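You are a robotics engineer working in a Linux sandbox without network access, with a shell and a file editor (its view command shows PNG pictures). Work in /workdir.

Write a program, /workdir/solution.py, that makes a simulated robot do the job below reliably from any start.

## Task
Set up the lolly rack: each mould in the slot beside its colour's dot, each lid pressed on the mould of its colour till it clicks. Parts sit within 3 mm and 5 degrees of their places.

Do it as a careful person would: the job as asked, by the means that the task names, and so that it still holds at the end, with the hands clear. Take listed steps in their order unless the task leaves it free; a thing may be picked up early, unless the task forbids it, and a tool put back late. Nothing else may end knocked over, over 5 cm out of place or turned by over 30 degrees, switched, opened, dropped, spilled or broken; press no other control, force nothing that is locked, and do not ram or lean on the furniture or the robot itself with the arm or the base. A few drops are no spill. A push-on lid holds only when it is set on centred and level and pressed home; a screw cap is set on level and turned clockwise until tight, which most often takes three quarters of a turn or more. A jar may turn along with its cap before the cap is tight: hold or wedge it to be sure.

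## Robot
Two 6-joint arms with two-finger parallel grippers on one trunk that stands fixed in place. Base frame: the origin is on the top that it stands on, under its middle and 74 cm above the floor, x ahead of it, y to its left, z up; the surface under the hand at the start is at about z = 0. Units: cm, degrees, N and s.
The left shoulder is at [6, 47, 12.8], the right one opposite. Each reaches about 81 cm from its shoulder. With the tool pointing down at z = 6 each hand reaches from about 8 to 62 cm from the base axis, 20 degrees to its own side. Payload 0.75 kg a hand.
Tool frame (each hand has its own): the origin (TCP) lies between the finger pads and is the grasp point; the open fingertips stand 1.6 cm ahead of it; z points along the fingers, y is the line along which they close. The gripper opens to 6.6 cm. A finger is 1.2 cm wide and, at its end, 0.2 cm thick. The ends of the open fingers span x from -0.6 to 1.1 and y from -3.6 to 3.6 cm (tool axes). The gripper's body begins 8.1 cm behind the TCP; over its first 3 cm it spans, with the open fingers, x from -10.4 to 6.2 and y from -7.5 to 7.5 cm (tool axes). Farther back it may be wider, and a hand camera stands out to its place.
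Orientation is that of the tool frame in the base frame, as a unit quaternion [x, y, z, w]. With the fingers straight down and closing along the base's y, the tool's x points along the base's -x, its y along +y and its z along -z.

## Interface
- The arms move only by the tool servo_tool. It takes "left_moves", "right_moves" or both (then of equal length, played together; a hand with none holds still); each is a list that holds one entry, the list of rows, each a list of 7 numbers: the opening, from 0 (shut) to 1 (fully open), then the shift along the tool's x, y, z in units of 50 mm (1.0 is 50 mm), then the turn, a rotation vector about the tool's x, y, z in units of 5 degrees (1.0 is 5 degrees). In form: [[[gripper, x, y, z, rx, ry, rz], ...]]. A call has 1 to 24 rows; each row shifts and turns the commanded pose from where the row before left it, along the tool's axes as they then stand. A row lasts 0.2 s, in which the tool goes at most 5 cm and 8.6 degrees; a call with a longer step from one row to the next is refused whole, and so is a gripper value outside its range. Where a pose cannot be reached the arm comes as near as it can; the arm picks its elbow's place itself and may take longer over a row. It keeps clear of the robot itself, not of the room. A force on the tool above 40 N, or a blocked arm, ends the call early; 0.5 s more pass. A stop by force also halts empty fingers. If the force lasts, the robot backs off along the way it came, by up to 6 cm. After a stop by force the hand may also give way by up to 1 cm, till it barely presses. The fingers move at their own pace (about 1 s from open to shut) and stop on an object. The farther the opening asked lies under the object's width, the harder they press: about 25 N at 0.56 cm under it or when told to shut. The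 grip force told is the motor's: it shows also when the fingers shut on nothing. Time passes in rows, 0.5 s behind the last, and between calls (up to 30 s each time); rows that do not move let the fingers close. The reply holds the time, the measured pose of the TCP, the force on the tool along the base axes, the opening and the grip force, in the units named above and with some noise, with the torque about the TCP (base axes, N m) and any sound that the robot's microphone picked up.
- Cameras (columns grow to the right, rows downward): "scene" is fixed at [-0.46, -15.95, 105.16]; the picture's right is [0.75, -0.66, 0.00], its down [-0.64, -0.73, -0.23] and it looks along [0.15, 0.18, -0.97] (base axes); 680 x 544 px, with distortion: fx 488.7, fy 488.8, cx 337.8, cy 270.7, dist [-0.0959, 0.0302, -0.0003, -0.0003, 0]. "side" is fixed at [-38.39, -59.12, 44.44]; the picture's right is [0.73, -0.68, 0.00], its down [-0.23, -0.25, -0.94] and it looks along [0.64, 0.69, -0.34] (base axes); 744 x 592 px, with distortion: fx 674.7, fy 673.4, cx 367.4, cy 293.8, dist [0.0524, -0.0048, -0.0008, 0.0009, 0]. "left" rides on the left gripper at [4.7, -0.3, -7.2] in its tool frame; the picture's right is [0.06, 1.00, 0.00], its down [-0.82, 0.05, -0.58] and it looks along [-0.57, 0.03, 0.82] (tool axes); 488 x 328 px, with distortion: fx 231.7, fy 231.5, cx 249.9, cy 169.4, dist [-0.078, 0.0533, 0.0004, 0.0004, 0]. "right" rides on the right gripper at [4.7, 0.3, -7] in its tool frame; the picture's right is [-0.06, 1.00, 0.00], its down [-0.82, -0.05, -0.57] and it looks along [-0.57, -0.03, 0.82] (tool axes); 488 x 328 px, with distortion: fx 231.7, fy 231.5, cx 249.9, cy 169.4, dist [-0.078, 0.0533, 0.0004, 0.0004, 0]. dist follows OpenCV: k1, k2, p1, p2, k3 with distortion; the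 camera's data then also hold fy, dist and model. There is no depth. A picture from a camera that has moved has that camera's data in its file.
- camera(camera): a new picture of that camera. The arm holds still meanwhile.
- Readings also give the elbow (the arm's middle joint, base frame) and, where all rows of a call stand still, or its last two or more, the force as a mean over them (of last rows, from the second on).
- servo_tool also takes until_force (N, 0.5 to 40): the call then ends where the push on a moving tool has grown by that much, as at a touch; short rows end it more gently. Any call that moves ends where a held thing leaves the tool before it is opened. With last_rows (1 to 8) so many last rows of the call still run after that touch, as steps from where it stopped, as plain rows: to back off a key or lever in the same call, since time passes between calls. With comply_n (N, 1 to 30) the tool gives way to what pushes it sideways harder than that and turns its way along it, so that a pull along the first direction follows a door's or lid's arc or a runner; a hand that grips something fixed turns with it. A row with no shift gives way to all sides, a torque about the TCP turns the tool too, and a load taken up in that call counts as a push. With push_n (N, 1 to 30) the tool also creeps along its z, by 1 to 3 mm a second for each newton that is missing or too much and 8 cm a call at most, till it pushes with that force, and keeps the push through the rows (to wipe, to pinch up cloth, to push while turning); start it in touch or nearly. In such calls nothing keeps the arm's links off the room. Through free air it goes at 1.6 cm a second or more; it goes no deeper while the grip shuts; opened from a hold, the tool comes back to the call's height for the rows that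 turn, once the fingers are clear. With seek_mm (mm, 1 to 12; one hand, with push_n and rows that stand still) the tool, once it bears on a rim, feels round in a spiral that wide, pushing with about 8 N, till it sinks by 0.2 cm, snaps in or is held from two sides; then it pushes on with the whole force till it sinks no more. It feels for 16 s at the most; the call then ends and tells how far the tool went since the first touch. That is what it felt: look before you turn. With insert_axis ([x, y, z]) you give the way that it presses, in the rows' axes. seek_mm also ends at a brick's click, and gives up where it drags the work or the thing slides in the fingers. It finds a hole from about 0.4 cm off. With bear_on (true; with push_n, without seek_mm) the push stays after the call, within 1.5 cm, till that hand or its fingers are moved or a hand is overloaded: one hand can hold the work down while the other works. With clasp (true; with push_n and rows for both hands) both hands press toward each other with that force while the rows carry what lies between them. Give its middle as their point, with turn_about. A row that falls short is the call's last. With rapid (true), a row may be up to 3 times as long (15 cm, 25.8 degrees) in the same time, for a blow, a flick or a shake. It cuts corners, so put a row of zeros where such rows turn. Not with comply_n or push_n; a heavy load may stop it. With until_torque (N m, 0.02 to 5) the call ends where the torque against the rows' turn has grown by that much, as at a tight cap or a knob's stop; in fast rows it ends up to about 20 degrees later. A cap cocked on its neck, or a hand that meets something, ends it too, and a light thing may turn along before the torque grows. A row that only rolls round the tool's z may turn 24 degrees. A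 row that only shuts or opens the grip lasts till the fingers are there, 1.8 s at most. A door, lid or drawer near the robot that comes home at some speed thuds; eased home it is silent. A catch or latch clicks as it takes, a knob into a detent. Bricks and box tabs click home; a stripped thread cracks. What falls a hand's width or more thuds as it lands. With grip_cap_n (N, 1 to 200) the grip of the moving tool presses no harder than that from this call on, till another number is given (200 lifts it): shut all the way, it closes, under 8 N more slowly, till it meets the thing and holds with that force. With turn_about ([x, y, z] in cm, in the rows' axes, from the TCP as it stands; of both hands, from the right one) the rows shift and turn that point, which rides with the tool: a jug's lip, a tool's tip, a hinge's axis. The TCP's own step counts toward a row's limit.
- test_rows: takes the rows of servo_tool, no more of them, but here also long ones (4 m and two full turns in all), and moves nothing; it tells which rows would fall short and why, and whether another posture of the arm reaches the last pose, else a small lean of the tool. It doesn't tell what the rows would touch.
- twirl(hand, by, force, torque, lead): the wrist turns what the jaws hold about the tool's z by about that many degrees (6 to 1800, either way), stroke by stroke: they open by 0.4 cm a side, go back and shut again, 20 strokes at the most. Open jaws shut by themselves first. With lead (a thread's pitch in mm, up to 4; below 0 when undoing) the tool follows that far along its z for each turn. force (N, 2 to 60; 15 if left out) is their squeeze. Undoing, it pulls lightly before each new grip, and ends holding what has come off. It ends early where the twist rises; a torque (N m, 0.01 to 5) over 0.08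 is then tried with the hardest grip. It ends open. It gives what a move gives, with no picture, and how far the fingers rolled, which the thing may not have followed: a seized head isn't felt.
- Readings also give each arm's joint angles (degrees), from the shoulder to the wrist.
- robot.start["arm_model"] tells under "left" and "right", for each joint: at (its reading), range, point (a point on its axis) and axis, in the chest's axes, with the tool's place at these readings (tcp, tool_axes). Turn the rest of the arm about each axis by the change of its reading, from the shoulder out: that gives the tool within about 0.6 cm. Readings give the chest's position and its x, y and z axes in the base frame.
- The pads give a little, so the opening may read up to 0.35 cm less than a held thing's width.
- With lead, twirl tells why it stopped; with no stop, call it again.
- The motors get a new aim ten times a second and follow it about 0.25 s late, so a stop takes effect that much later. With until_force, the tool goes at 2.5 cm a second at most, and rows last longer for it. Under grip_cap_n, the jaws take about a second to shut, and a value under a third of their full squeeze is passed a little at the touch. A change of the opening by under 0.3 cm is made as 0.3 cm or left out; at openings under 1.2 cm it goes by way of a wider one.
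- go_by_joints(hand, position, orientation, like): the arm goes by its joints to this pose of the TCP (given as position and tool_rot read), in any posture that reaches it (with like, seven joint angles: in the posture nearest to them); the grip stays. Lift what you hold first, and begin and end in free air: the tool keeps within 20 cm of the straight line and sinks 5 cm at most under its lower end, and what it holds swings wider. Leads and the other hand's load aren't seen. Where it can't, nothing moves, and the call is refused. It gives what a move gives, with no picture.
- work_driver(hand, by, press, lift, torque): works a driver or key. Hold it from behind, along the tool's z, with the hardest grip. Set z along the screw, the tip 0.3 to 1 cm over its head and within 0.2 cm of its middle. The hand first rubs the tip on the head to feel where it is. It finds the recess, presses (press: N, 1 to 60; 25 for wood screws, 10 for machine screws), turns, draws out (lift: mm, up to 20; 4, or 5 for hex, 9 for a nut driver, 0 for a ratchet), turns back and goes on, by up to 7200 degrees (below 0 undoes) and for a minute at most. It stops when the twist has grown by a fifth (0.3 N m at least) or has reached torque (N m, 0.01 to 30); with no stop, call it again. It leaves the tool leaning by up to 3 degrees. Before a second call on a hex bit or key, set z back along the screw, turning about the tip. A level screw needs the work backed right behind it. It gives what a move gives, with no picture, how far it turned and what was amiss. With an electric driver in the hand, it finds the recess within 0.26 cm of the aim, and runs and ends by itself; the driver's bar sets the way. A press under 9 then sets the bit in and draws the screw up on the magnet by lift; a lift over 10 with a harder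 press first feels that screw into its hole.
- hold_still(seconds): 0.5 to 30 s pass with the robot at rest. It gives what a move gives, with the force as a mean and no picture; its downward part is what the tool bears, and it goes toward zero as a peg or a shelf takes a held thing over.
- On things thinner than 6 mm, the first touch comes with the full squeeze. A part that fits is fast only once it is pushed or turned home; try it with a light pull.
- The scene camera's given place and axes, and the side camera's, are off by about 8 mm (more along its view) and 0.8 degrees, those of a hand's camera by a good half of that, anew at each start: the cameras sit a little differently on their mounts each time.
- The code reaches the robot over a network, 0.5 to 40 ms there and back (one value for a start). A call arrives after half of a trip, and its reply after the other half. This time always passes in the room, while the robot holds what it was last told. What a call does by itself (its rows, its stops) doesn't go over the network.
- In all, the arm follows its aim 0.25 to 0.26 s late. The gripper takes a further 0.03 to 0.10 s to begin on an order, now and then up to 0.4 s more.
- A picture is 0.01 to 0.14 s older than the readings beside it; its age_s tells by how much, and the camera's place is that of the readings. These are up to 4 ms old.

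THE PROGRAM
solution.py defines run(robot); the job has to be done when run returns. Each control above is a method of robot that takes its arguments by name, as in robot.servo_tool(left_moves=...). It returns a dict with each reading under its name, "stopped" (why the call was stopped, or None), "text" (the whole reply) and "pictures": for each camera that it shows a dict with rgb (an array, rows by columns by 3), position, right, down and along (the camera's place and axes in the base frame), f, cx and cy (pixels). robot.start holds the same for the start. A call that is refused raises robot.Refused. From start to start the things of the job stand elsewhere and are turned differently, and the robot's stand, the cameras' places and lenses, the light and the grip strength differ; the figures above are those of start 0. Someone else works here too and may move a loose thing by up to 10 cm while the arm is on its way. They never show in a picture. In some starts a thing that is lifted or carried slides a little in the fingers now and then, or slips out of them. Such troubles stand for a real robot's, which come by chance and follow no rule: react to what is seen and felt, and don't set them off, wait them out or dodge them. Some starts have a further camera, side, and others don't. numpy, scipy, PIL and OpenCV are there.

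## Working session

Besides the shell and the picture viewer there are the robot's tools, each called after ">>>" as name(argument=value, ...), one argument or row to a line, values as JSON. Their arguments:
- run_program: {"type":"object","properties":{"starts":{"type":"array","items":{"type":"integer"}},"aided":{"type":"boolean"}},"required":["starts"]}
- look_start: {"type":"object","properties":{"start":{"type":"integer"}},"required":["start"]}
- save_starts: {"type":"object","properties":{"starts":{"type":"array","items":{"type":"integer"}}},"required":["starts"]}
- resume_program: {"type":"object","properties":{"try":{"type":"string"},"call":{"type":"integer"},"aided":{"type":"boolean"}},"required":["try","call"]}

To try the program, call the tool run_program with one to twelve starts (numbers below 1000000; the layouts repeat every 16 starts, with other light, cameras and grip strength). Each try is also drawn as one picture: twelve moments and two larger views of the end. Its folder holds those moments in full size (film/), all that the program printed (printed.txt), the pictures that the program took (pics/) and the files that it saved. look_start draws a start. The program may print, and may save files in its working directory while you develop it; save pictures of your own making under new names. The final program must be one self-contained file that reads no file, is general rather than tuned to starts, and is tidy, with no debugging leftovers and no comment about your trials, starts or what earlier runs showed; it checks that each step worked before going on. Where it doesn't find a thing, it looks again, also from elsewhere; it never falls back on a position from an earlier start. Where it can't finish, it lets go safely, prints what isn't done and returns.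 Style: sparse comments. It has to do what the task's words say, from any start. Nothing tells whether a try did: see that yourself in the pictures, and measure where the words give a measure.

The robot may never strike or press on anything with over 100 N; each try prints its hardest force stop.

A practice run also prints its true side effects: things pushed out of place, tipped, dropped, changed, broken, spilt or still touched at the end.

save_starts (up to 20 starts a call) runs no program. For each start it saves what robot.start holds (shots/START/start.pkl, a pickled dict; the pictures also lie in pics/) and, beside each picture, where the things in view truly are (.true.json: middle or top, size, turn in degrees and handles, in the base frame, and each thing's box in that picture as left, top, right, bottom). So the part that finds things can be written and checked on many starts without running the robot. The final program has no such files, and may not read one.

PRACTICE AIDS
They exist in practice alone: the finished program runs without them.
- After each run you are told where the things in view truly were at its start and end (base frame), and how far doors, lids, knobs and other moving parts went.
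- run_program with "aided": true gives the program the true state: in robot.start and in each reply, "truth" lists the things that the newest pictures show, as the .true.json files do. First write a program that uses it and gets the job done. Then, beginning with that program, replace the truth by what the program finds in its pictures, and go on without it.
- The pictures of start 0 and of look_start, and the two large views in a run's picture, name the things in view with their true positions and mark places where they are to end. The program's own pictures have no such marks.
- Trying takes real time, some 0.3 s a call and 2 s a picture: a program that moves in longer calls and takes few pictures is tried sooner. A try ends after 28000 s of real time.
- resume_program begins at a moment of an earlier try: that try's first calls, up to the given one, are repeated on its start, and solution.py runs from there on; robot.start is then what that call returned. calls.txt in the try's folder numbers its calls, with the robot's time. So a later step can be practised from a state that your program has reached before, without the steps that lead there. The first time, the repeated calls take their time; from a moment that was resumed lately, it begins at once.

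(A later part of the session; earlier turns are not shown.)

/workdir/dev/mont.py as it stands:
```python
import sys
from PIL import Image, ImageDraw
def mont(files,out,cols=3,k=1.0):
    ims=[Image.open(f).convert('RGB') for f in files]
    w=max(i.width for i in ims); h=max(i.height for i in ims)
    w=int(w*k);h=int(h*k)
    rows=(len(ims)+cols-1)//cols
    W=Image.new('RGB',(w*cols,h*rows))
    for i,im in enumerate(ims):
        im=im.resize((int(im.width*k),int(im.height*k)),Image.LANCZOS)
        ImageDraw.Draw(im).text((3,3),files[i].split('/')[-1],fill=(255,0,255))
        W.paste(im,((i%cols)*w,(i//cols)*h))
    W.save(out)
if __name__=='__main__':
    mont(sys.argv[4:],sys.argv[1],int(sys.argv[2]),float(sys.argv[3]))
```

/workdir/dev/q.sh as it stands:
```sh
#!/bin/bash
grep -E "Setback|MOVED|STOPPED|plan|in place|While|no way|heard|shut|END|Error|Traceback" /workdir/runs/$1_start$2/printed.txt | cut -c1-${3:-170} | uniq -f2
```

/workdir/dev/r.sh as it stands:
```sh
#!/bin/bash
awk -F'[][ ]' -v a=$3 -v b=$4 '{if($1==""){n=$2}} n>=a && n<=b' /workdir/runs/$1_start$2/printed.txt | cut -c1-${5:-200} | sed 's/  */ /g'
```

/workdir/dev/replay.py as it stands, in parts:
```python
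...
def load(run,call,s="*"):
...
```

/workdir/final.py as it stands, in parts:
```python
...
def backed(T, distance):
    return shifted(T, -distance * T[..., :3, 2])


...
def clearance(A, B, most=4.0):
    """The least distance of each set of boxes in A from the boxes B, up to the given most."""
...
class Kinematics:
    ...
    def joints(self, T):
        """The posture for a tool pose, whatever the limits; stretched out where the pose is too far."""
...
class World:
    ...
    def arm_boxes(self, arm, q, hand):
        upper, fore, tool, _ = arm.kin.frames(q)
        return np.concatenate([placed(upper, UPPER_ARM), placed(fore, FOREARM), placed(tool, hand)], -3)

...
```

```bash
cd /workdir; dev/r.sh 017 43 240 300 150 | grep -v -E "rack|leaflet|holder|settle" | head -40; dev/q.sh 017 43 | grep -E "green lid|shut" | tail -22 | cut -c1-110
```

```text
[246 387s] held blue lid q 0.72 w 1.89 change [ 0.01 0. -0.01 0.13 -0.01 0.59] vs Hx21 [ 0.11 0.04 -0.11 1.39 -2.38 2.13] true [33.2, 3.5, 
[247 389s] down z 12.7 F [-0.6 0.4 0.1] off [ 0.03 0.08 0.6 0.41 0.01 -0.05]
[248 390s] lean 5 F [0.2 0.1 1.29] off [ 0.09 0.14 0.44 0.58 -0.03 0.01] h 0.84
[249 392s] lean 9 F [-1.7 -2.37 0.22] off [-0.01 -0.02 -0.23 -0.51 0.49 -0.08] h 0.17
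[250 393s] lean 13 F [0.18 0.53 7.11] off [ 0.02 0.01 -0.07 -0.35 0.44 0.07] h 0.10
[251 394s] heard: snap
[251 394s] lean 17 F [ 0.05 1.64 12.54] off [ 0.02 0.03 -0.13 -0.28 0.32 0.2 ] h -0.03
[252 396s] lean 0 F [-2.33 -4.06 -1.81] off [0.06 0.04 0.39 0.1 0.07 0.05] h 0.36
[255 399s] see blue lid q 0.79 [ 0.04 0.07 0.04 -0.69 0.16 0.12] true [33.2, 3.5, 8.9] yaw -14.0 tilt 0
The blue lid is in place.
[259 406s] survey gl:50,-28/103 yl:25,-17/104 rl:34,-19/103 
[259 406s] plan green lid pick R Ty120 roll-36+0.0 > hand over L Hy-7 > fit
[262 412s] locate green lid q 0.92 (array([ 49.32, -27.38, 1.69]), 104) 0.49 true [49.0, -27.5, 1.8] yaw 163.0 tilt 103
[262 412s] see red lid q 0.00 [-0.05 -0.09 -0.03 0.01 0.01 1.5 ] 
[262 412s] plan green lid pick R Ty120 roll-36+0.0 > hand over L Hy-7 > fit
[265 415s] see green lid q 0.89 [ 0.04 0.01 -0.04 0.34 -0.03 -0.19] 
[265 415s] see red lid q 0.00 [ 0.08 -0.15 -0.05 -0. -0.01 2.89] 
[269 420s] see green lid q 0.89 [ 0.02 -0.05 0.03 -0.08 0.38 -0.12] 
[274 426s] see green lid q 0.83 [ 0.06 -0.1 0.09 -0.1 0.35 0.16] 
[276 428s] see green lid q 0.88 [-0.03 0.01 -0.01 0.1 0.24 -0.06] 
[277 429s] shut 0.68
Setback with the green lid: the fingers did not close on it as they should.
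[285 438s] survey gl:50,-28/103 yl:25,-17/104 rl:34,-19/103 
[285 438s] plan green lid pick R Ty120 roll-36+0.0 > hand over L Hy-7 > fit
[288 444s] locate green lid q 0.88 (array([ 49.25, -27.32, 1.67]), 103) 0.42 true [49.0, -27.5, 1.8] yaw 164.0 tilt 103
[288 444s] see red lid q 0.74 [-0.25 0.17 -0.08 0.23 -0.18 0.07] 
[288 444s] plan green lid pick R Ty120 roll-36+0.0 > hand over L Hy-7 > fit
[291 448s] see green lid q 0.86 [0.07 0.02 0.03 0.2 0.06 0.11] 
[291 448s] see red lid q 0.00 [ 0.09 0.03 -0.01 -0. -0.01 1.92] 
[295 453s] see green lid q 0.92 [-0.01 -0.03 -0. 0.03 0.26 -0.03] 
[299 458s] see green lid q 0.85 [ 0.04 -0.1 0.03 -0.21 0.43 0.28] 
[300 459s] shut 0.68
Setback with the green lid: the fingers did not close on it as they should.
[346 519s]    shut 0.99
[364 544s]    shut 1.08
[405 603s]    shut 0.99
[418 620s]    shut 1.08
[448 663s] plan green lid pick R Ty120 roll-36+0.0 > hand over L Hy-7 > fit
[462 680s]    shut 0.65
Setback with the green lid: the fingers did not close on it as they should.
[470 690s] plan green lid pick R Ty120 roll-36+0.0 > hand over L Hy-7 > fit
[484 707s]    shut 0.65
Setback with the green lid: the fingers did not close on it as they should.
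[492 717s] plan green lid pick R Ty120 roll-36+0.0 > hand over L Hy-7 > fit
[504 732s]    shut 0.65
Setback with the green lid: the fingers did not close on it as they should.
[512 742s] plan green lid pick R Ty120 roll-36+0.0 > hand over L Hy-7 > fit
[515 748s] plan green lid pick R Hx105 roll-13+0.4 > hand over L Ty120 > hand over R Hx14 > fit
[530 768s]    shut 1.80
[532 771s] plan green lid hand over L Ty120 > hand over R Hx14 > fit
[549 795s]    shut 0.19
[553 802s] plan green lid hand over R Hx14 > fit
[563 816s]    shut 1.89
[568 826s] plan green lid fit
The green lid is in place.
```

```bash
cd /workdir; for f in runs/01[4-7]*/printed.txt; do awk -v f=$f '/plan .* pick/{p=$0} /shut/{if(p~/roll-?[123]/){s=$0;w=1} else p=""} /held/{if(w){print substr(f,6,11), substr(p,index(p,"pick"),28), substr($0,index($0,"q "),120); w=0;p=""}}' $f; done | sed 's/  */ /g' | cut -c1-190
```

```text
015_start6/ pick R Tx-90 roll-13 > hand q 0.71 w 0.78 change [ 0.14 -0.19 -0.03 6.55 5.85 -0.44] vs Tx-90 [ 0.14 -0.15 0.04 4.67 5.21 -0.32] true [14.3, -2
016_start12 pick R Tx90 roll13 > hand ov q 0.78 w 0.81 change [-0.01 0.22 0.07 11.96 -0.93 -0.6 ] vs Tx90 [-0.02 0.12 -0.03 11.87 -0.02 -0.35] true [30.6, -46
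016_start13 pick R Tx75 roll13 > hand ov q 0.78 w 0.99 change [-0.01 0.18 -0.04 8.76 0.12 1.69] vs Tx75 [-0.07 0.16 -0.06 8.85 0.11 1.51] true [25.9, -35
016_start13 pick R Tx-105 roll-13 > hand q 0.79 w 0.90 change [-0.31 0.05 0.05 6.4 -7.1 2.85] vs Tx-105 [-0.47 0.1 0.03 6.12 -5.49 2.79] true [34.7, -
016_start22 pick R Tx90 roll13 > hand ov q 0.83 w 0.86 change [ 0.77 0.43 2. 11.38 40.69 -6.86] vs Tx140 [ -0.7 0.54 -0.96 7.28 -9.18 -10.95] true [24
016_start7/ pick R Tx75 roll13 > hand ov q 0.79 w 0.98 change [-0. 0.17 -0.04 8.83 -0.36 2.08] vs Tx75 [ 0.11 0.05 -0.04 8.77 -0.06 2.24] true [42.5, -16
016_start7/ pick R Tx105 roll-13 > hand q 0.77 w 0.98 change [ -0.04 -0.1 0.05 -11.34 -0.94 2.84] vs Tx105 [ 0.06 0.04 0. -11.44 -1.12 2.88] tr
016_start9/ pick R Tx-75 roll13 > hand o q 0.68 w 0.89 change [ 0.11 -0.02 -0.04 -11.18 3.84 5.43] vs Tx-75 [ 0.15 0.02 0.04 -12.16 3.71 5.42] tr
017_start36 pick R Tx90 roll13+0.0 > han q 0.82 w 0.68 change [ 0.01 0.06 -0. 10.99 0.09 0.14] vs Tx90 [ 0.02 0.1 -0. 10.86 0.22 0.11] true [41.3, -28
017_start40 pick R Tx-75 roll-13+0.0 > h q 0.73 w 0.86 change [ 0.03 -0.11 -0.14 7.73 3.56 -4.46] vs Tx-75 [-0.07 -0.09 -0.16 7.4 3.2 -4.6 ] true [23.6, -4
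017_start42 pick R Ty-90 roll-36+0.0 > h q 0.67 w 0.04 change [ 0.12 -0.18 -0.31 4.66 0.72 0.25] vs Ty-90 [ 0.13 -0.1 -0.4 4.75 0.04 0.15] true [39.5, -3
017_start43 q 0.78 w 0.99 change [-0.06 -0.01 0.02 -0.09 -0.48 -0.19] vs Tx90 [-0.12 0.04 0.08 0.14 -0.21 0.03] true [24.7, -16
017_start43 pick R Hx105 roll-13+0.4 > h q 0.75 w 1.80 change [ 0.08 -0.09 0.22 -9.08 -0.02 0.6 ] vs Hx105 [ 0.04 0. 0.68 -7.74 -0.38 1.07] true [49.3, -2
017_start44 pick R Tx90 roll25+0.0 > han q 0.75 w 0.78 change [-0.06 -0.1 0.01 22.84 -0.67 0.28] vs Tx90 [-0.08 -0.06 -0.01 22.88 -0.86 0.19] true [30.9, -46
```

```bash
cd /workdir; dev/r.sh 017 42 215 262 140 | grep -E "survey|plan|locate|see|Setb|holder"; o=runs/017_start42/ov; ls $o | awk -F_ '$1>=215 && $1<=258' | tr '\n' ' '
```

```text
[218 350s] see blue lid q 0.82 [-0.1 0.02 0.03 -0.72 0.17 0.21] true [30.7, 2.9, 8.9] yaw 150.0 tilt 0
[222 357s] survey gl:39,-36/101 yl:16,-30/103 rl:39,-23/0 
[222 357s] plan green lid pick R Hx90 > hand over L Ty90 > hand over R Hx14 > fit
[225 362s] locate green lid q 0.92 (array([ 39.34, -36.57, 1.85]), 102) 0.31 true [39.5, -36.6, 1.8] yaw 51.0 tilt 103
[225 362s] holder True share 0.95 [ 0.31 0.11 -0.14 0.29 0.13 -0.35]
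[225 362s] see red lid q 0.00 [ 0.25 -0.04 0.03 -0.12 0.02 -2. ] 
[225 362s] plan green lid pick R Ty-90 roll-36+0.0 > hand over L Hy0 > fit
[229 371s] see green lid q 0.85 [ 0.23 0.66 -0.08 0.27 0.2 0.09] 
[229 371s] holder True share 0.50 [ 0.04 0.22 -0.05 -0.28 -1.1 -0.52]
[229 371s] see red lid q 0.66 [ 0.36 0.88 0.22 -0.15 -0.09 5.87] 
Setback with the green lid: something is in the fingers' way.
[236 383s] survey gl:39,-36/102 yl:16,-30/103 rl:39,-23/0 
[236 383s] plan green lid pick R Hx90 roll0+0.0 > hand over L Ty90 > hand over R Hx14 > fit
[239 389s] locate green lid q 0.92 (array([ 39.33, -36.61, 1.85]), 102) 0.34 true [39.5, -36.6, 1.8] yaw 51.0 tilt 103
[239 389s] holder True share 0.97 [ 0.31 0.14 -0.12 0.22 0.14 -0.28]
[239 389s] see red lid q 0.00 [ 0.19 -0.24 0.03 -0.07 0. -2.71] 
[239 389s] plan green lid pick R Ty-90 roll-36+0.0 > hand over L Hy0 > fit
[243 398s] see green lid q 0.82 [ 0.14 0.5 0.02 0.24 0.14 -0.24] 
[243 398s] holder True share 0.52 [-0.12 0.1 0.04 -0.27 -1.25 0.49]
[243 398s] see red lid q 0.66 [ 0.34 0.65 0. -0.15 -0.02 3.95] 
[252 409s] see green lid q 0.83 [ 0.02 -0.06 0.01 0.37 0.17 0.61] 
[255 412s] see green lid q 0.82 [-0. 0.1 -0.07 0.32 0.25 0.24] 
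[261 419s] see green lid q 0.75 [-0.04 0.05 0. 0.03 0.05 -0.01] 
218_right.jpg 222_scene.jpg 225_right.jpg 229_right.jpg 236_scene.jpg 239_right.jpg 243_right.jpg 252_right.jpg 255_right.jpg 
```

```bash
cd /workdir/dev; python3 -c "
from replay import *
J,W,v=load(17,255,42); a=W.arms['right']; r=W.lids['red']; print(r.middle, a.T[:3,3], a.T[:3,2])
B=W.arm_boxes(a,a.q,a.fingers)
print([round(float(clearance(b[None],r.boxes)),1) for b in B])
print([round(float(clearance(b[None],W.holder.boxes)),1) for b in B])
T=backed(a.T,-2.6); B=W.arm_boxes(a,a.kin.joints(T),a.fingers);print([round(float(clearance(b[None],r.boxes)),1) for b in B])
"; cd ..; dev/r.sh 017 42 243 264 150;  o=runs/017_start42/ov; python3 dev/mont.py dev/a.png 2 0.7 $o/239_right.jpg $o/243_right.jpg $o/255_right.jpg $o/261_right.jpg
```

```text
[ 39.4  -22.66   7.01] [ 35.47 -36.11   4.36] [ 0.42  0.71 -0.56]
[4.0, 4.0, 4.0, 4.0, 4.0, 4.0, 4.0, 4.0, 4.0, 4.0, 4.0, 4.0, 4.0, 4.0, 4.0, 4.0, 4.0, 4.0]
[4.0, 4.0, 3.2, 3.6, 4.0, 4.0, 4.0, 4.0, 2.2, 2.4, 2.7, 3.1, 4.0, 4.0, 4.0, 4.0, 4.0, 4.0]
[4.0, 4.0, 4.0, 4.0, 4.0, 4.0, 4.0, 4.0, 4.0, 4.0, 4.0, 4.0, 4.0, 4.0, 4.0, 4.0, 4.0, 4.0]
[243 398s] see green lid q 0.82 [ 0.14 0.5 0.02 0.24 0.14 -0.24] 
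[243 398s] holder True share 0.52 [-0.12 0.1 0.04 -0.27 -1.25 0.49]
[243 398s] see red lid q 0.66 [ 0.34 0.65 0. -0.15 -0.02 3.95] 
[251 409s] settle 7 calls [-0.22 0.26 0.02] -> [-0.13 0.18 -0.05 -0.49 0.05 -0.4 ]
[252 409s] see green lid q 0.83 [ 0.02 -0.06 0.01 0.37 0.17 0.61] 
[254 412s] settle 1 calls [-0.2 0.2 0.12] -> [-0.01 0.05 0.03 -0.43 -0.07 -0.44]
[255 412s] see green lid q 0.82 [-0. 0.1 -0.07 0.32 0.25 0.24] 
[256 414s] !!MOVED red lid [39.4, -23.6, 6.6] -> [39.3, -16.9, 2.8] -152.0 65
[257 415s] !!MOVED red lid [39.3, -16.9, 2.8] -> [37.8, -15.3, 1.8] -166.0 103
[260 419s] settle 4 calls [-0.25 0.27 -0.05] -> [ 0.02 0.16 0.01 -0.36 -0.11 -0.62]
[261 419s] see green lid q 0.75 [-0.04 0.05 0. 0.03 0.05 -0.01] 
[262 420s] !!MOVED green lid [39.5, -36.6, 1.8] -> [39.6, -36.5, 2.5] 56.0 100
[262 420s] shut 0.23
[264 423s] held green lid q 0.67 w 0.04 change [ 0.12 -0.18 -0.31 4.66 0.72 0.25] vs Ty-90 [ 0.13 -0.1 -0.4 4.75 0.04 0.15] true [39.5, -36
[264 423s] plan green lid hand over L Hy0 > fit
```

View /workdir/dev/a.png

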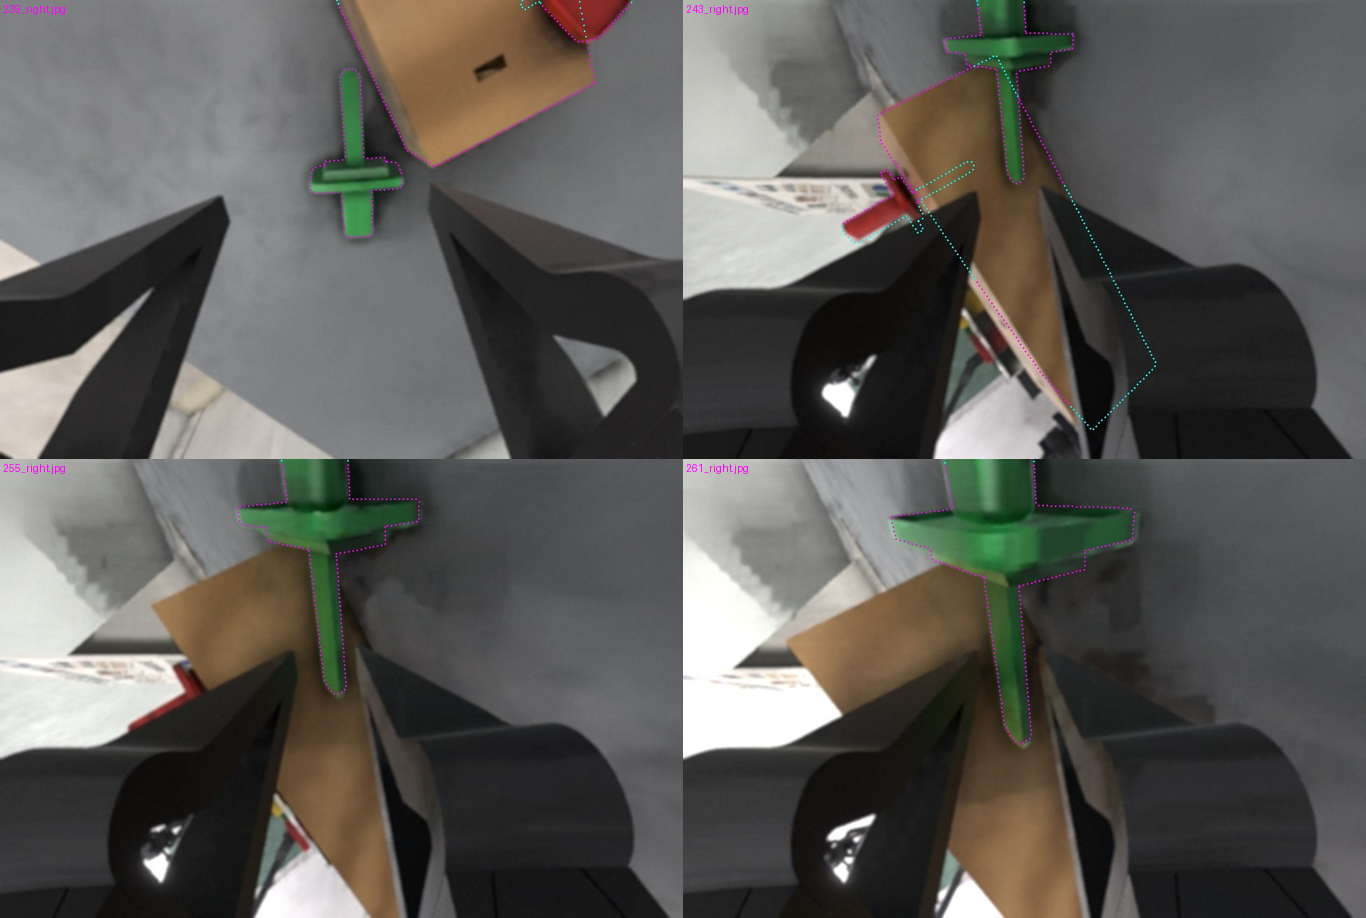

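```bash
cd /workdir && wc -l src/*.py && cat src/job.py
```

```text
  195 src/arm.py
   72 src/calib.py
  308 src/find.py
  166 src/geo.py
  380 src/job.py
   85 src/kin.py
  228 src/plan.py
  121 src/shapes.py
  263 src/vision.py
   82 src/world.py
 1900 total
from find import *

MOST_SETBACKS = 10
AIMS = ((0, 0, 0), (0, 0, 0), (0, 0.15, 0), (0, -0.15, 0), (0.18, 0, 0), (-0.18, 0, 0))  # after so many misses


class Job:
    def __init__(self, robot):
        self.world = World(robot)
        self.planner, self.finder = Planner(self.world), Finder(self.world)
        self.arms = list(self.world.arms.values())

    def go(self, arm, T, margin=3.0):
        goal = arm.kin.joints(arm.within_reach(T, 0 * X))
        if np.abs(goal - arm.q).max() < 2:
            return
        if arm.part and self.planner.sunk(arm.part) > 0:
            raise Trouble("what the %s hand holds is not clear" % arm.hand)
        for share in (1, 1, 0.6, 0.3):
            if path := self.planner.route(arm, goal, share * margin):
                return arm.follow(path)
        raise Trouble("the %s arm has no free way" % arm.hand)

    def park(self, *arms):
        for arm in arms:
            x, y, _ = arm.kin.shoulder
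            self.go(arm, pointing((x + 19, y + math.copysign(5, y), 32), 0), 5)

    def other(self, arm):
        return self.world.arms[OTHER[arm.hand]]

    def calibrate(self, arm):
        """Looks at the rack from unlike postures."""
        world, random = self.world, self.planner.random
        self.park(self.other(arm))
        axes = np.array([pointing(0 * X, *angles)[:3, :3] for angles in random.uniform((-150, -25, -35), (150, 40, 35), (500, 3))])
        visited, seen = [], 0
        for _ in range(10):
            poses, strain = self.planner.sights(arm, world.rack.T[:3, 3], random.uniform(23, 30), axes, 6 if seen else 9, 14)
            if not len(poses):
                continue
            postures = arm.kin.joints(poses)
            novelty = np.min([norm((postures - q) * (1, 1, 1, 1, 1, 0.5)) for q in visited], 0) if visited else 0
            best = np.argmax(novelty / 40 - strain - between(poses[:, :3, 2], -Z) / (60 if seen else 15))
            visited.append(postures[best])
            self.go(arm, poses[best], 6)
            view = self.finder.look(arm.hand)
            if self.finder.see_rack(view) or (len(visited) - seen > 1 and self.finder.find_rack(view)):
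                seen += 1
                world.dots = world.dots or self.finder.read_dots(view, world.rack.T)
            if seen == 6:
                break
        if seen < 3:
            raise Trouble("the %s hand's camera does not find the rack" % arm.hand)
        arm.calibrated = True

    def scan(self, found, start):
        """Looks over the table with the hands' cameras, outward from a place, till found says yes to a view."""
        spots = sorted(itertools.product((10, 28, 46), (-48, -29, -10, 10, 29, 48), (3,)), key=lambda spot: norm(spot - start))
        axes = np.array([pointing(0 * X, yaw, tilt)[:3, :3] for yaw in range(-150, 151, 30) for tilt in (0, 15, 30, 45)])
        for spot in map(np.array, spots):
            arm = self.world.arms["left" if spot[1] > 0 else "right"]
            self.park(self.other(arm))
            poses, strain = self.planner.sights(arm, spot, 33, axes, 6, 14)
            if len(poses) and not arm.part:
                self.go(arm, poses[np.argmin(strain + between(poses[:, :3, 2], -Z) / 15)], 5)
                if found(self.finder.look(arm.hand)):
                    return True
        return False

    def inspect(self, arm, part, like):
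        """Finds a loose part and its neighbours with the hand's camera."""
        arm.set_jaws(WIDEST)
        quality = 0
        for distance, yaw in ((21, 0), (27, 50), (21, -50)):
            T = self.planner.vantage(arm, part, distance, pose(turn(Z, yaw)) @ like, 3.5)
            if T is None:
                continue
            self.go(arm, T)
            view, before = self.finder.look(arm.hand), part.middle
            quality = self.finder.locate(view, part)
            self.finder.refresh_around(view, part)
            if quality > 0.75 and norm(part.middle - before) < 4:
                break
        if quality < SEEN:
            part.unseen += 1
            raise Trouble("it is not where it was")

    def take(self, arm, part, grasp, roll=0, higher=0.0):
        """Closes in on a part under the camera's eye and shuts the fingers on it."""
        giver, T, within = part.arm, part.T, 2.0
        relative = shifted(flat(0, 0, roll) @ grasp.T, higher * T[2, :3])
        opening = min(WIDEST, grasp.opening + 1.2 * bool(giver))
        arm.set_jaws(opening)
        self.go(arm, backed(T @ relative, 7), 2.0)
        for distance, tolerance in ((7, 0.7), (2.6, 0.3 if giver else 0.18), (0, 0.3)):
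            for attempt in range(4):
                if distance < 7 or attempt:
                    arm.straight(backed(T @ relative, distance))
                    arm.settle(backed(T @ relative, distance), 0.13, along=arm.T[:3, 2])
                view = self.finder.look(arm.hand)
                prior = spread(0.4, (2, 4, 2), giver.T[:3, :3]) if giver else spread(within / 2, (0.3, 0.3, 4))
                quality, seen = self.finder.follow(view, part, prior, within, [T])
                if quality < 0.45:
                    raise Trouble("it was lost from sight")
                part.T = T = line(T, seen, 2)[0] if attempt else seen
                within = 0.7
                far, turned = gap(arm.T, backed(T @ relative, distance))
                if far < tolerance * (1 + attempt / 2) and turned < 2.5 + attempt + 2 * bool(giver):
                    break
            else:
                raise Trouble("the hand does not line up with it")
            if distance == 7 and not giver:
                self.finder.refresh_around(view, part)
                way = np.array([backed(T @ relative, d) for d in (0, 1.5, 3.5)])
                if clearance(placed(way, gripper(opening)), self.world.boxes([part])[1:]).min() < -0.2:
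                    raise Trouble("something is in the fingers' way")
        grip = inv(arm.T) @ T @ flat(0, 0, roll)
        if not -0.5 < arm.set_jaws(0) - grasp.width < 0.3:
            arm.set_jaws(opening)
            raise Trouble("the fingers did not close on it as they should")
        arm.hold(part, grip)

    def check_grip(self, arm, view=None):
        if self.finder.see_held(view or self.finder.look(arm.hand), arm) < 0.4:
            raise Trouble("it cannot be made out in the fingers")

    def pick(self, part, arm, grasp, manner):
        self.park(self.other(arm))
        self.inspect(arm, part, part.T @ flat(0, 0, manner[0]) @ grasp.T)
        steps = self.planner.plan(part, arm)
        if not steps:
            raise Trouble("the %s hand cannot get at it" % arm.hand)
        _, _, grasp, manner = steps[0]
        lift = self.planner.lift_needed(part)
        self.take(arm, part, grasp, *manner)
        self.raise_hand(arm, lift)
        self.check_grip(arm)

    def raise_hand(self, arm, least, wanted=11.0):
        """Lifts the hand by the least height, and on till all that it carries is at the wanted one, if it can."""
        lowest = bottom(placed(arm.T, self.world.hand_boxes(arm)))
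        ends = shifted(arm.T, np.outer(np.linspace(max(least, wanted - lowest), least, 4), Z))
        arm.straight(next(iter(ends[arm.kin.strain(ends) < 4]), ends[-1]), 1.3)

    def release(self, arm):
        arm.set_jaws(arm.grasp.opening)
        self.world.things()
        arm.let_go()

    def hand_over(self, part, taker, grasp, place):
        giver = part.arm
        self.park(taker)
        self.go(giver, place @ inv(giver.grip))
        self.check_grip(giver)
        self.take(taker, part, grasp)
        self.release(giver)
        giver.straight(backed(giver.T, 7), 1.5)
        self.check_grip(taker)
        self.park(giver)

    def leave(self, arm, T):
        """Brings the held part down to the table with the tool at T, lets go and draws back."""
        arm.straight(shifted(T, 0.8 * Z))
        arm.settle(shifted(T, 0.8 * Z), 0.15)
        arm.straight(shifted(T, -0.15 * Z), 0.3)
        self.release(arm)
        arm.straight(backed(arm.T, 3.5))
        self.raise_hand(arm, 2)

    def set_down(self, part, taker, grasp, place):
        arm = part.arm
        self.park(self.other(arm))
        self.go(arm, shifted(place, 6 * Z) @ inv(arm.grip))
        self.check_grip(arm)
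        self.leave(arm, place @ inv(arm.grip))

    def put_aside(self, arm):
        try:
            for T in self.planner.spare_places(arm)[:1]:
                self.go(arm, shifted(T, 8 * Z))
                self.leave(arm, T)
        except Trouble as trouble:
            print("While putting a part aside: %s." % trouble)
            self.recover()

    def line_up(self, arm, seat, height, end, slack):
        """Holds the part that high over its seat, as seen by the hand's camera, with its end within the slack.
        Gives the pose that the part would have straight below."""
        for attempt in range(6):
            view = self.finder.look(arm.hand)
            if not self.finder.see_rack(view, 12 if height > 3 else 30) and height > 3 and self.world.rack.unseen:
                raise Trouble("the rack is not where it was")
            self.check_grip(arm, view)
            wanted, now = shifted(seat(), height * Z), arm.T @ arm.grip
            miss = apply(now, end) - apply(wanted, end)
            allowed = slack * (1 + 0.3 * attempt)
            if norm(miss[:, :2]).max() < allowed and abs(miss[:, 2].mean()) < 0.15 + 2 * allowed and gap(now, wanted)[1] < 1.5 + 8 * allowed:
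                return shifted(now, (seat()[2, 3] - now[2, 3]) * Z)
            T, tip = wanted @ inv(arm.grip), apply(arm.grip, end.mean(0))
            if gap(now, wanted)[1] > 10 or norm(miss[:, :2]).max() > 1.5:
                if height < 3:
                    break
                arm.straight(shifted(T, Z), point=tip)
            if norm(apply(arm.T, tip) - apply(T, tip)) > 0.6:
                arm.straight(T, point=tip)
            arm.settle(T, slack / 2, tip)
        raise Trouble("it does not line up with its seat")

    def lower(self, arm, seat, *heights):
        """Goes down in steps; tells whether the hand kept up with all of them."""
        for height in heights:
            T = shifted(seat, height * Z) @ inv(arm.grip)
            arm.straight(T, 0.5, arm.grip[:3, 3])
            if arm.T[2, 3] - T[2, 3] > 0.5:
                return False
        return True

    def hang_mould(self, arm, seat):
        entry = MOULD_HEIGHT - COLLAR
        below = self.line_up(arm, seat, entry + 0.55, ring(2, 1, -MOULD_HEIGHT), 0.1)
        last = max(0.15, self.world.rack.T[2, 3] + 0.15 - bottom(placed(seat() @ inv(arm.grip), arm.fingers)))
        return self.lower(arm, below, entry - 0.4, entry - 1.1) and self.lower(arm, seat(), 4.5, 2 + last / 2, last)

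    def press_lid(self, arm, seat):
        """Sets the lid on and pushes it down ever harder till it clicks."""
        below = self.line_up(arm, seat, STICK_END + 1, ring(0.5, 0.15, -STICK_END), 0.35)
        if not (self.lower(arm, below, 5.4, 4.5) and self.lower(arm, seat(), PLUG + 0.9)):
            return False
        below, arm.heard = self.line_up(arm, seat, PLUG + 0.6, ring(2, 1, -PLUG), 0.14), ""
        try:
            self.lower(arm, below, 0.3)
            for newtons in range(5, 50, 4):
                height = (arm.T @ arm.grip)[2, 3] - below[2, 3]
                if arm.clicked or (newtons > 14 and height > 0.5) or (newtons > 20 and norm(arm.force) > 34):
                    break
                arm.lean(shifted(below, min(height, 0.4) * Z) @ inv(arm.grip), arm.grip[:3, 3], newtons)
            arm.lean(arm.T, arm.grip[:3, 3], 0)
        except Trouble:
            if not arm.clicked:
                raise
        arm.part.clicked = arm.clicked
        return arm.clicked

    def fit(self, part, arm, grasp, flipped):
        world = self.world

        def seat():
            return world.seat(part.colour) @ pose(p=AIMS[part.misses % len(AIMS)]) @ (HALF_TURN if flipped else np.eye(4))

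        self.park(self.other(arm))
        tallest = max([0] + [p.shape.vertices[:, 2].max() + COLLAR * (p.shape is part.shape is MOULD) for p in world.parts if p.home])
        while True:
            over = [shifted(seat(), (HOVER[part.shape] + 0.5 + share * tallest) * Z) @ inv(arm.grip) for share in (1, 0.5, 0)]
            self.go(arm, next((T for T in over if arm.kin.strain(T) < 2.5), over[-1]), 2.0)
            if (self.hang_mould if part.shape is MOULD else self.press_lid)(arm, seat):
                break
            part.misses += 1
            world.calibration.let_rack_drift(0.3)
            if part.misses % 3 == 0:
                raise Trouble("it does not go home")
            self.raise_hand(arm, self.planner.lift_needed(part))
            self.park(arm)
            self.check_grip(arm)
        self.release(arm)
        part.home = True
        world.calibration.let_rack_drift(0.15)
        self.raise_hand(arm, 5.5)
        view = self.finder.look(arm.hand)
        if self.finder.see_rack(view) and self.finder.follow(view, part, spread(0.12, 0.5), 0)[0] < 0.3:
            part.home = False
            raise Trouble("it does not sit in its place")

    def draw_back(self, arm):
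        if clearance(placed(arm.T, self.world.hand_boxes(arm)), self.world.boxes([arm.part], [self.other(arm)])) > 3:
            return
        if arm.part:
            self.raise_hand(arm, self.planner.lift_needed(arm.part))
        else:
            arm.straight(backed(arm.T, 5))

    def recover(self):
        """After a setback: sees what the hands still hold and draws them back. What will not come free is let go."""
        self.world.calibration.let_rack_drift(0.3)
        for arm in sorted(self.arms, key=lambda arm: arm.part is not None and arm.part.arm is arm):
            for again in (False, True):
                try:
                    if arm.part and (again or arm.part.arm is not arm or arm.width < max(0.03, arm.grasp.width - 0.6)):
                        self.release(arm)
                    self.draw_back(arm)
                except Trouble as trouble:
                    print("While drawing back: %s." % trouble)
                if not arm.part or self.planner.sunk(arm.part) <= 0:
                    break
            arm.sync()

    def prepare(self):
        world = self.world
        self.park(*sorted(self.arms, key=lambda arm: arm.part is not None))
        for arm in self.arms:
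            arm.sync()
            if arm.part:
                self.finder.see_held(self.finder.look(arm.hand), arm)
        self.finder.survey()
        if (world.rack.T is None or world.rack.unseen) and not self.scan(self.finder.find_rack, 28 * X):
            raise Trouble("the rack is nowhere to be seen")
        if not all(arm.calibrated for arm in self.arms):
            for arm in self.arms:
                if not arm.calibrated:
                    self.calibrate(arm)
            self.park(*self.arms)
            self.finder.survey()
        if not world.dots:
            raise Trouble("the rack's dots cannot be told apart")

    def bring_home(self, part):
        """Tells whether there was a way to try."""
        self.prepare()
        if part.home:
            return True
        if not part.arm and (part.T is None or part.unseen > 1):
            last = self.world.holder if part.T is None and part.shape is LID else part
            start, part.T, part.unseen = 28 * X if last.T is None else last.middle, None, 0
            if not self.scan(lambda view: self.finder.locate(view, part) > SEEN, start):
                part.setbacks += 2
                raise Trouble("it is nowhere to be seen")
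        actions = {"pick": self.pick, "hand over": self.hand_over, "set down": self.set_down, "fit": self.fit}
        taker = None
        for _ in range(10):
            steps = self.planner.plan(part, taker)
            if not steps:
                return False
            kind, taker, grasp, detail = steps[0]
            actions[kind](part, taker, grasp, detail)
            if part.home:
                return True
        raise Trouble("the changes of grasp lead nowhere")

    def attempt(self, part):
        """Tries to bring a part home; a part that makes no headway in the hand is put aside."""
        try:
            if self.bring_home(part):
                print("The %s is in place." % part)
                return True
            print("There is no way to bring the %s home for now." % part)
            stuck = True
        except Trouble as trouble:
            print("Setback with the %s: %s." % (part, trouble))
            self.recover()
            stuck = part.setbacks % 3 == 2
        part.setbacks += 1
        if part.arm and (stuck or part.setbacks >= MOST_SETBACKS):
            self.put_aside(part.arm)
        return not stuck

    def run(self):
        world, waiting = self.world, []
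        for arm in self.arms:
            arm.sync()
        for _ in range(100):
            todo = [p for p in world.parts if not p.home and (p.arm or p.setbacks < MOST_SETBACKS)
                    and (p.shape is MOULD or world.twin(p).home)]
            if todo:
                part = min(todo, key=lambda p: (not p.arm, p.shape is LID, waiting.count(p)))
                waiting = waiting if self.attempt(part) else waiting + [part]
                continue
            done = [p for p in world.parts if p.home]
            try:
                self.prepare()
            except Trouble as trouble:
                print("While checking the result: %s." % trouble)
                self.recover()
            if all(p.home for p in done):
                break
        left = [str(p) for p in world.parts if not p.home]
        print("Not in place: %s." % ", ".join(left) if left else "The rack is set up.")


def run(robot):
    Job(robot).run()
```

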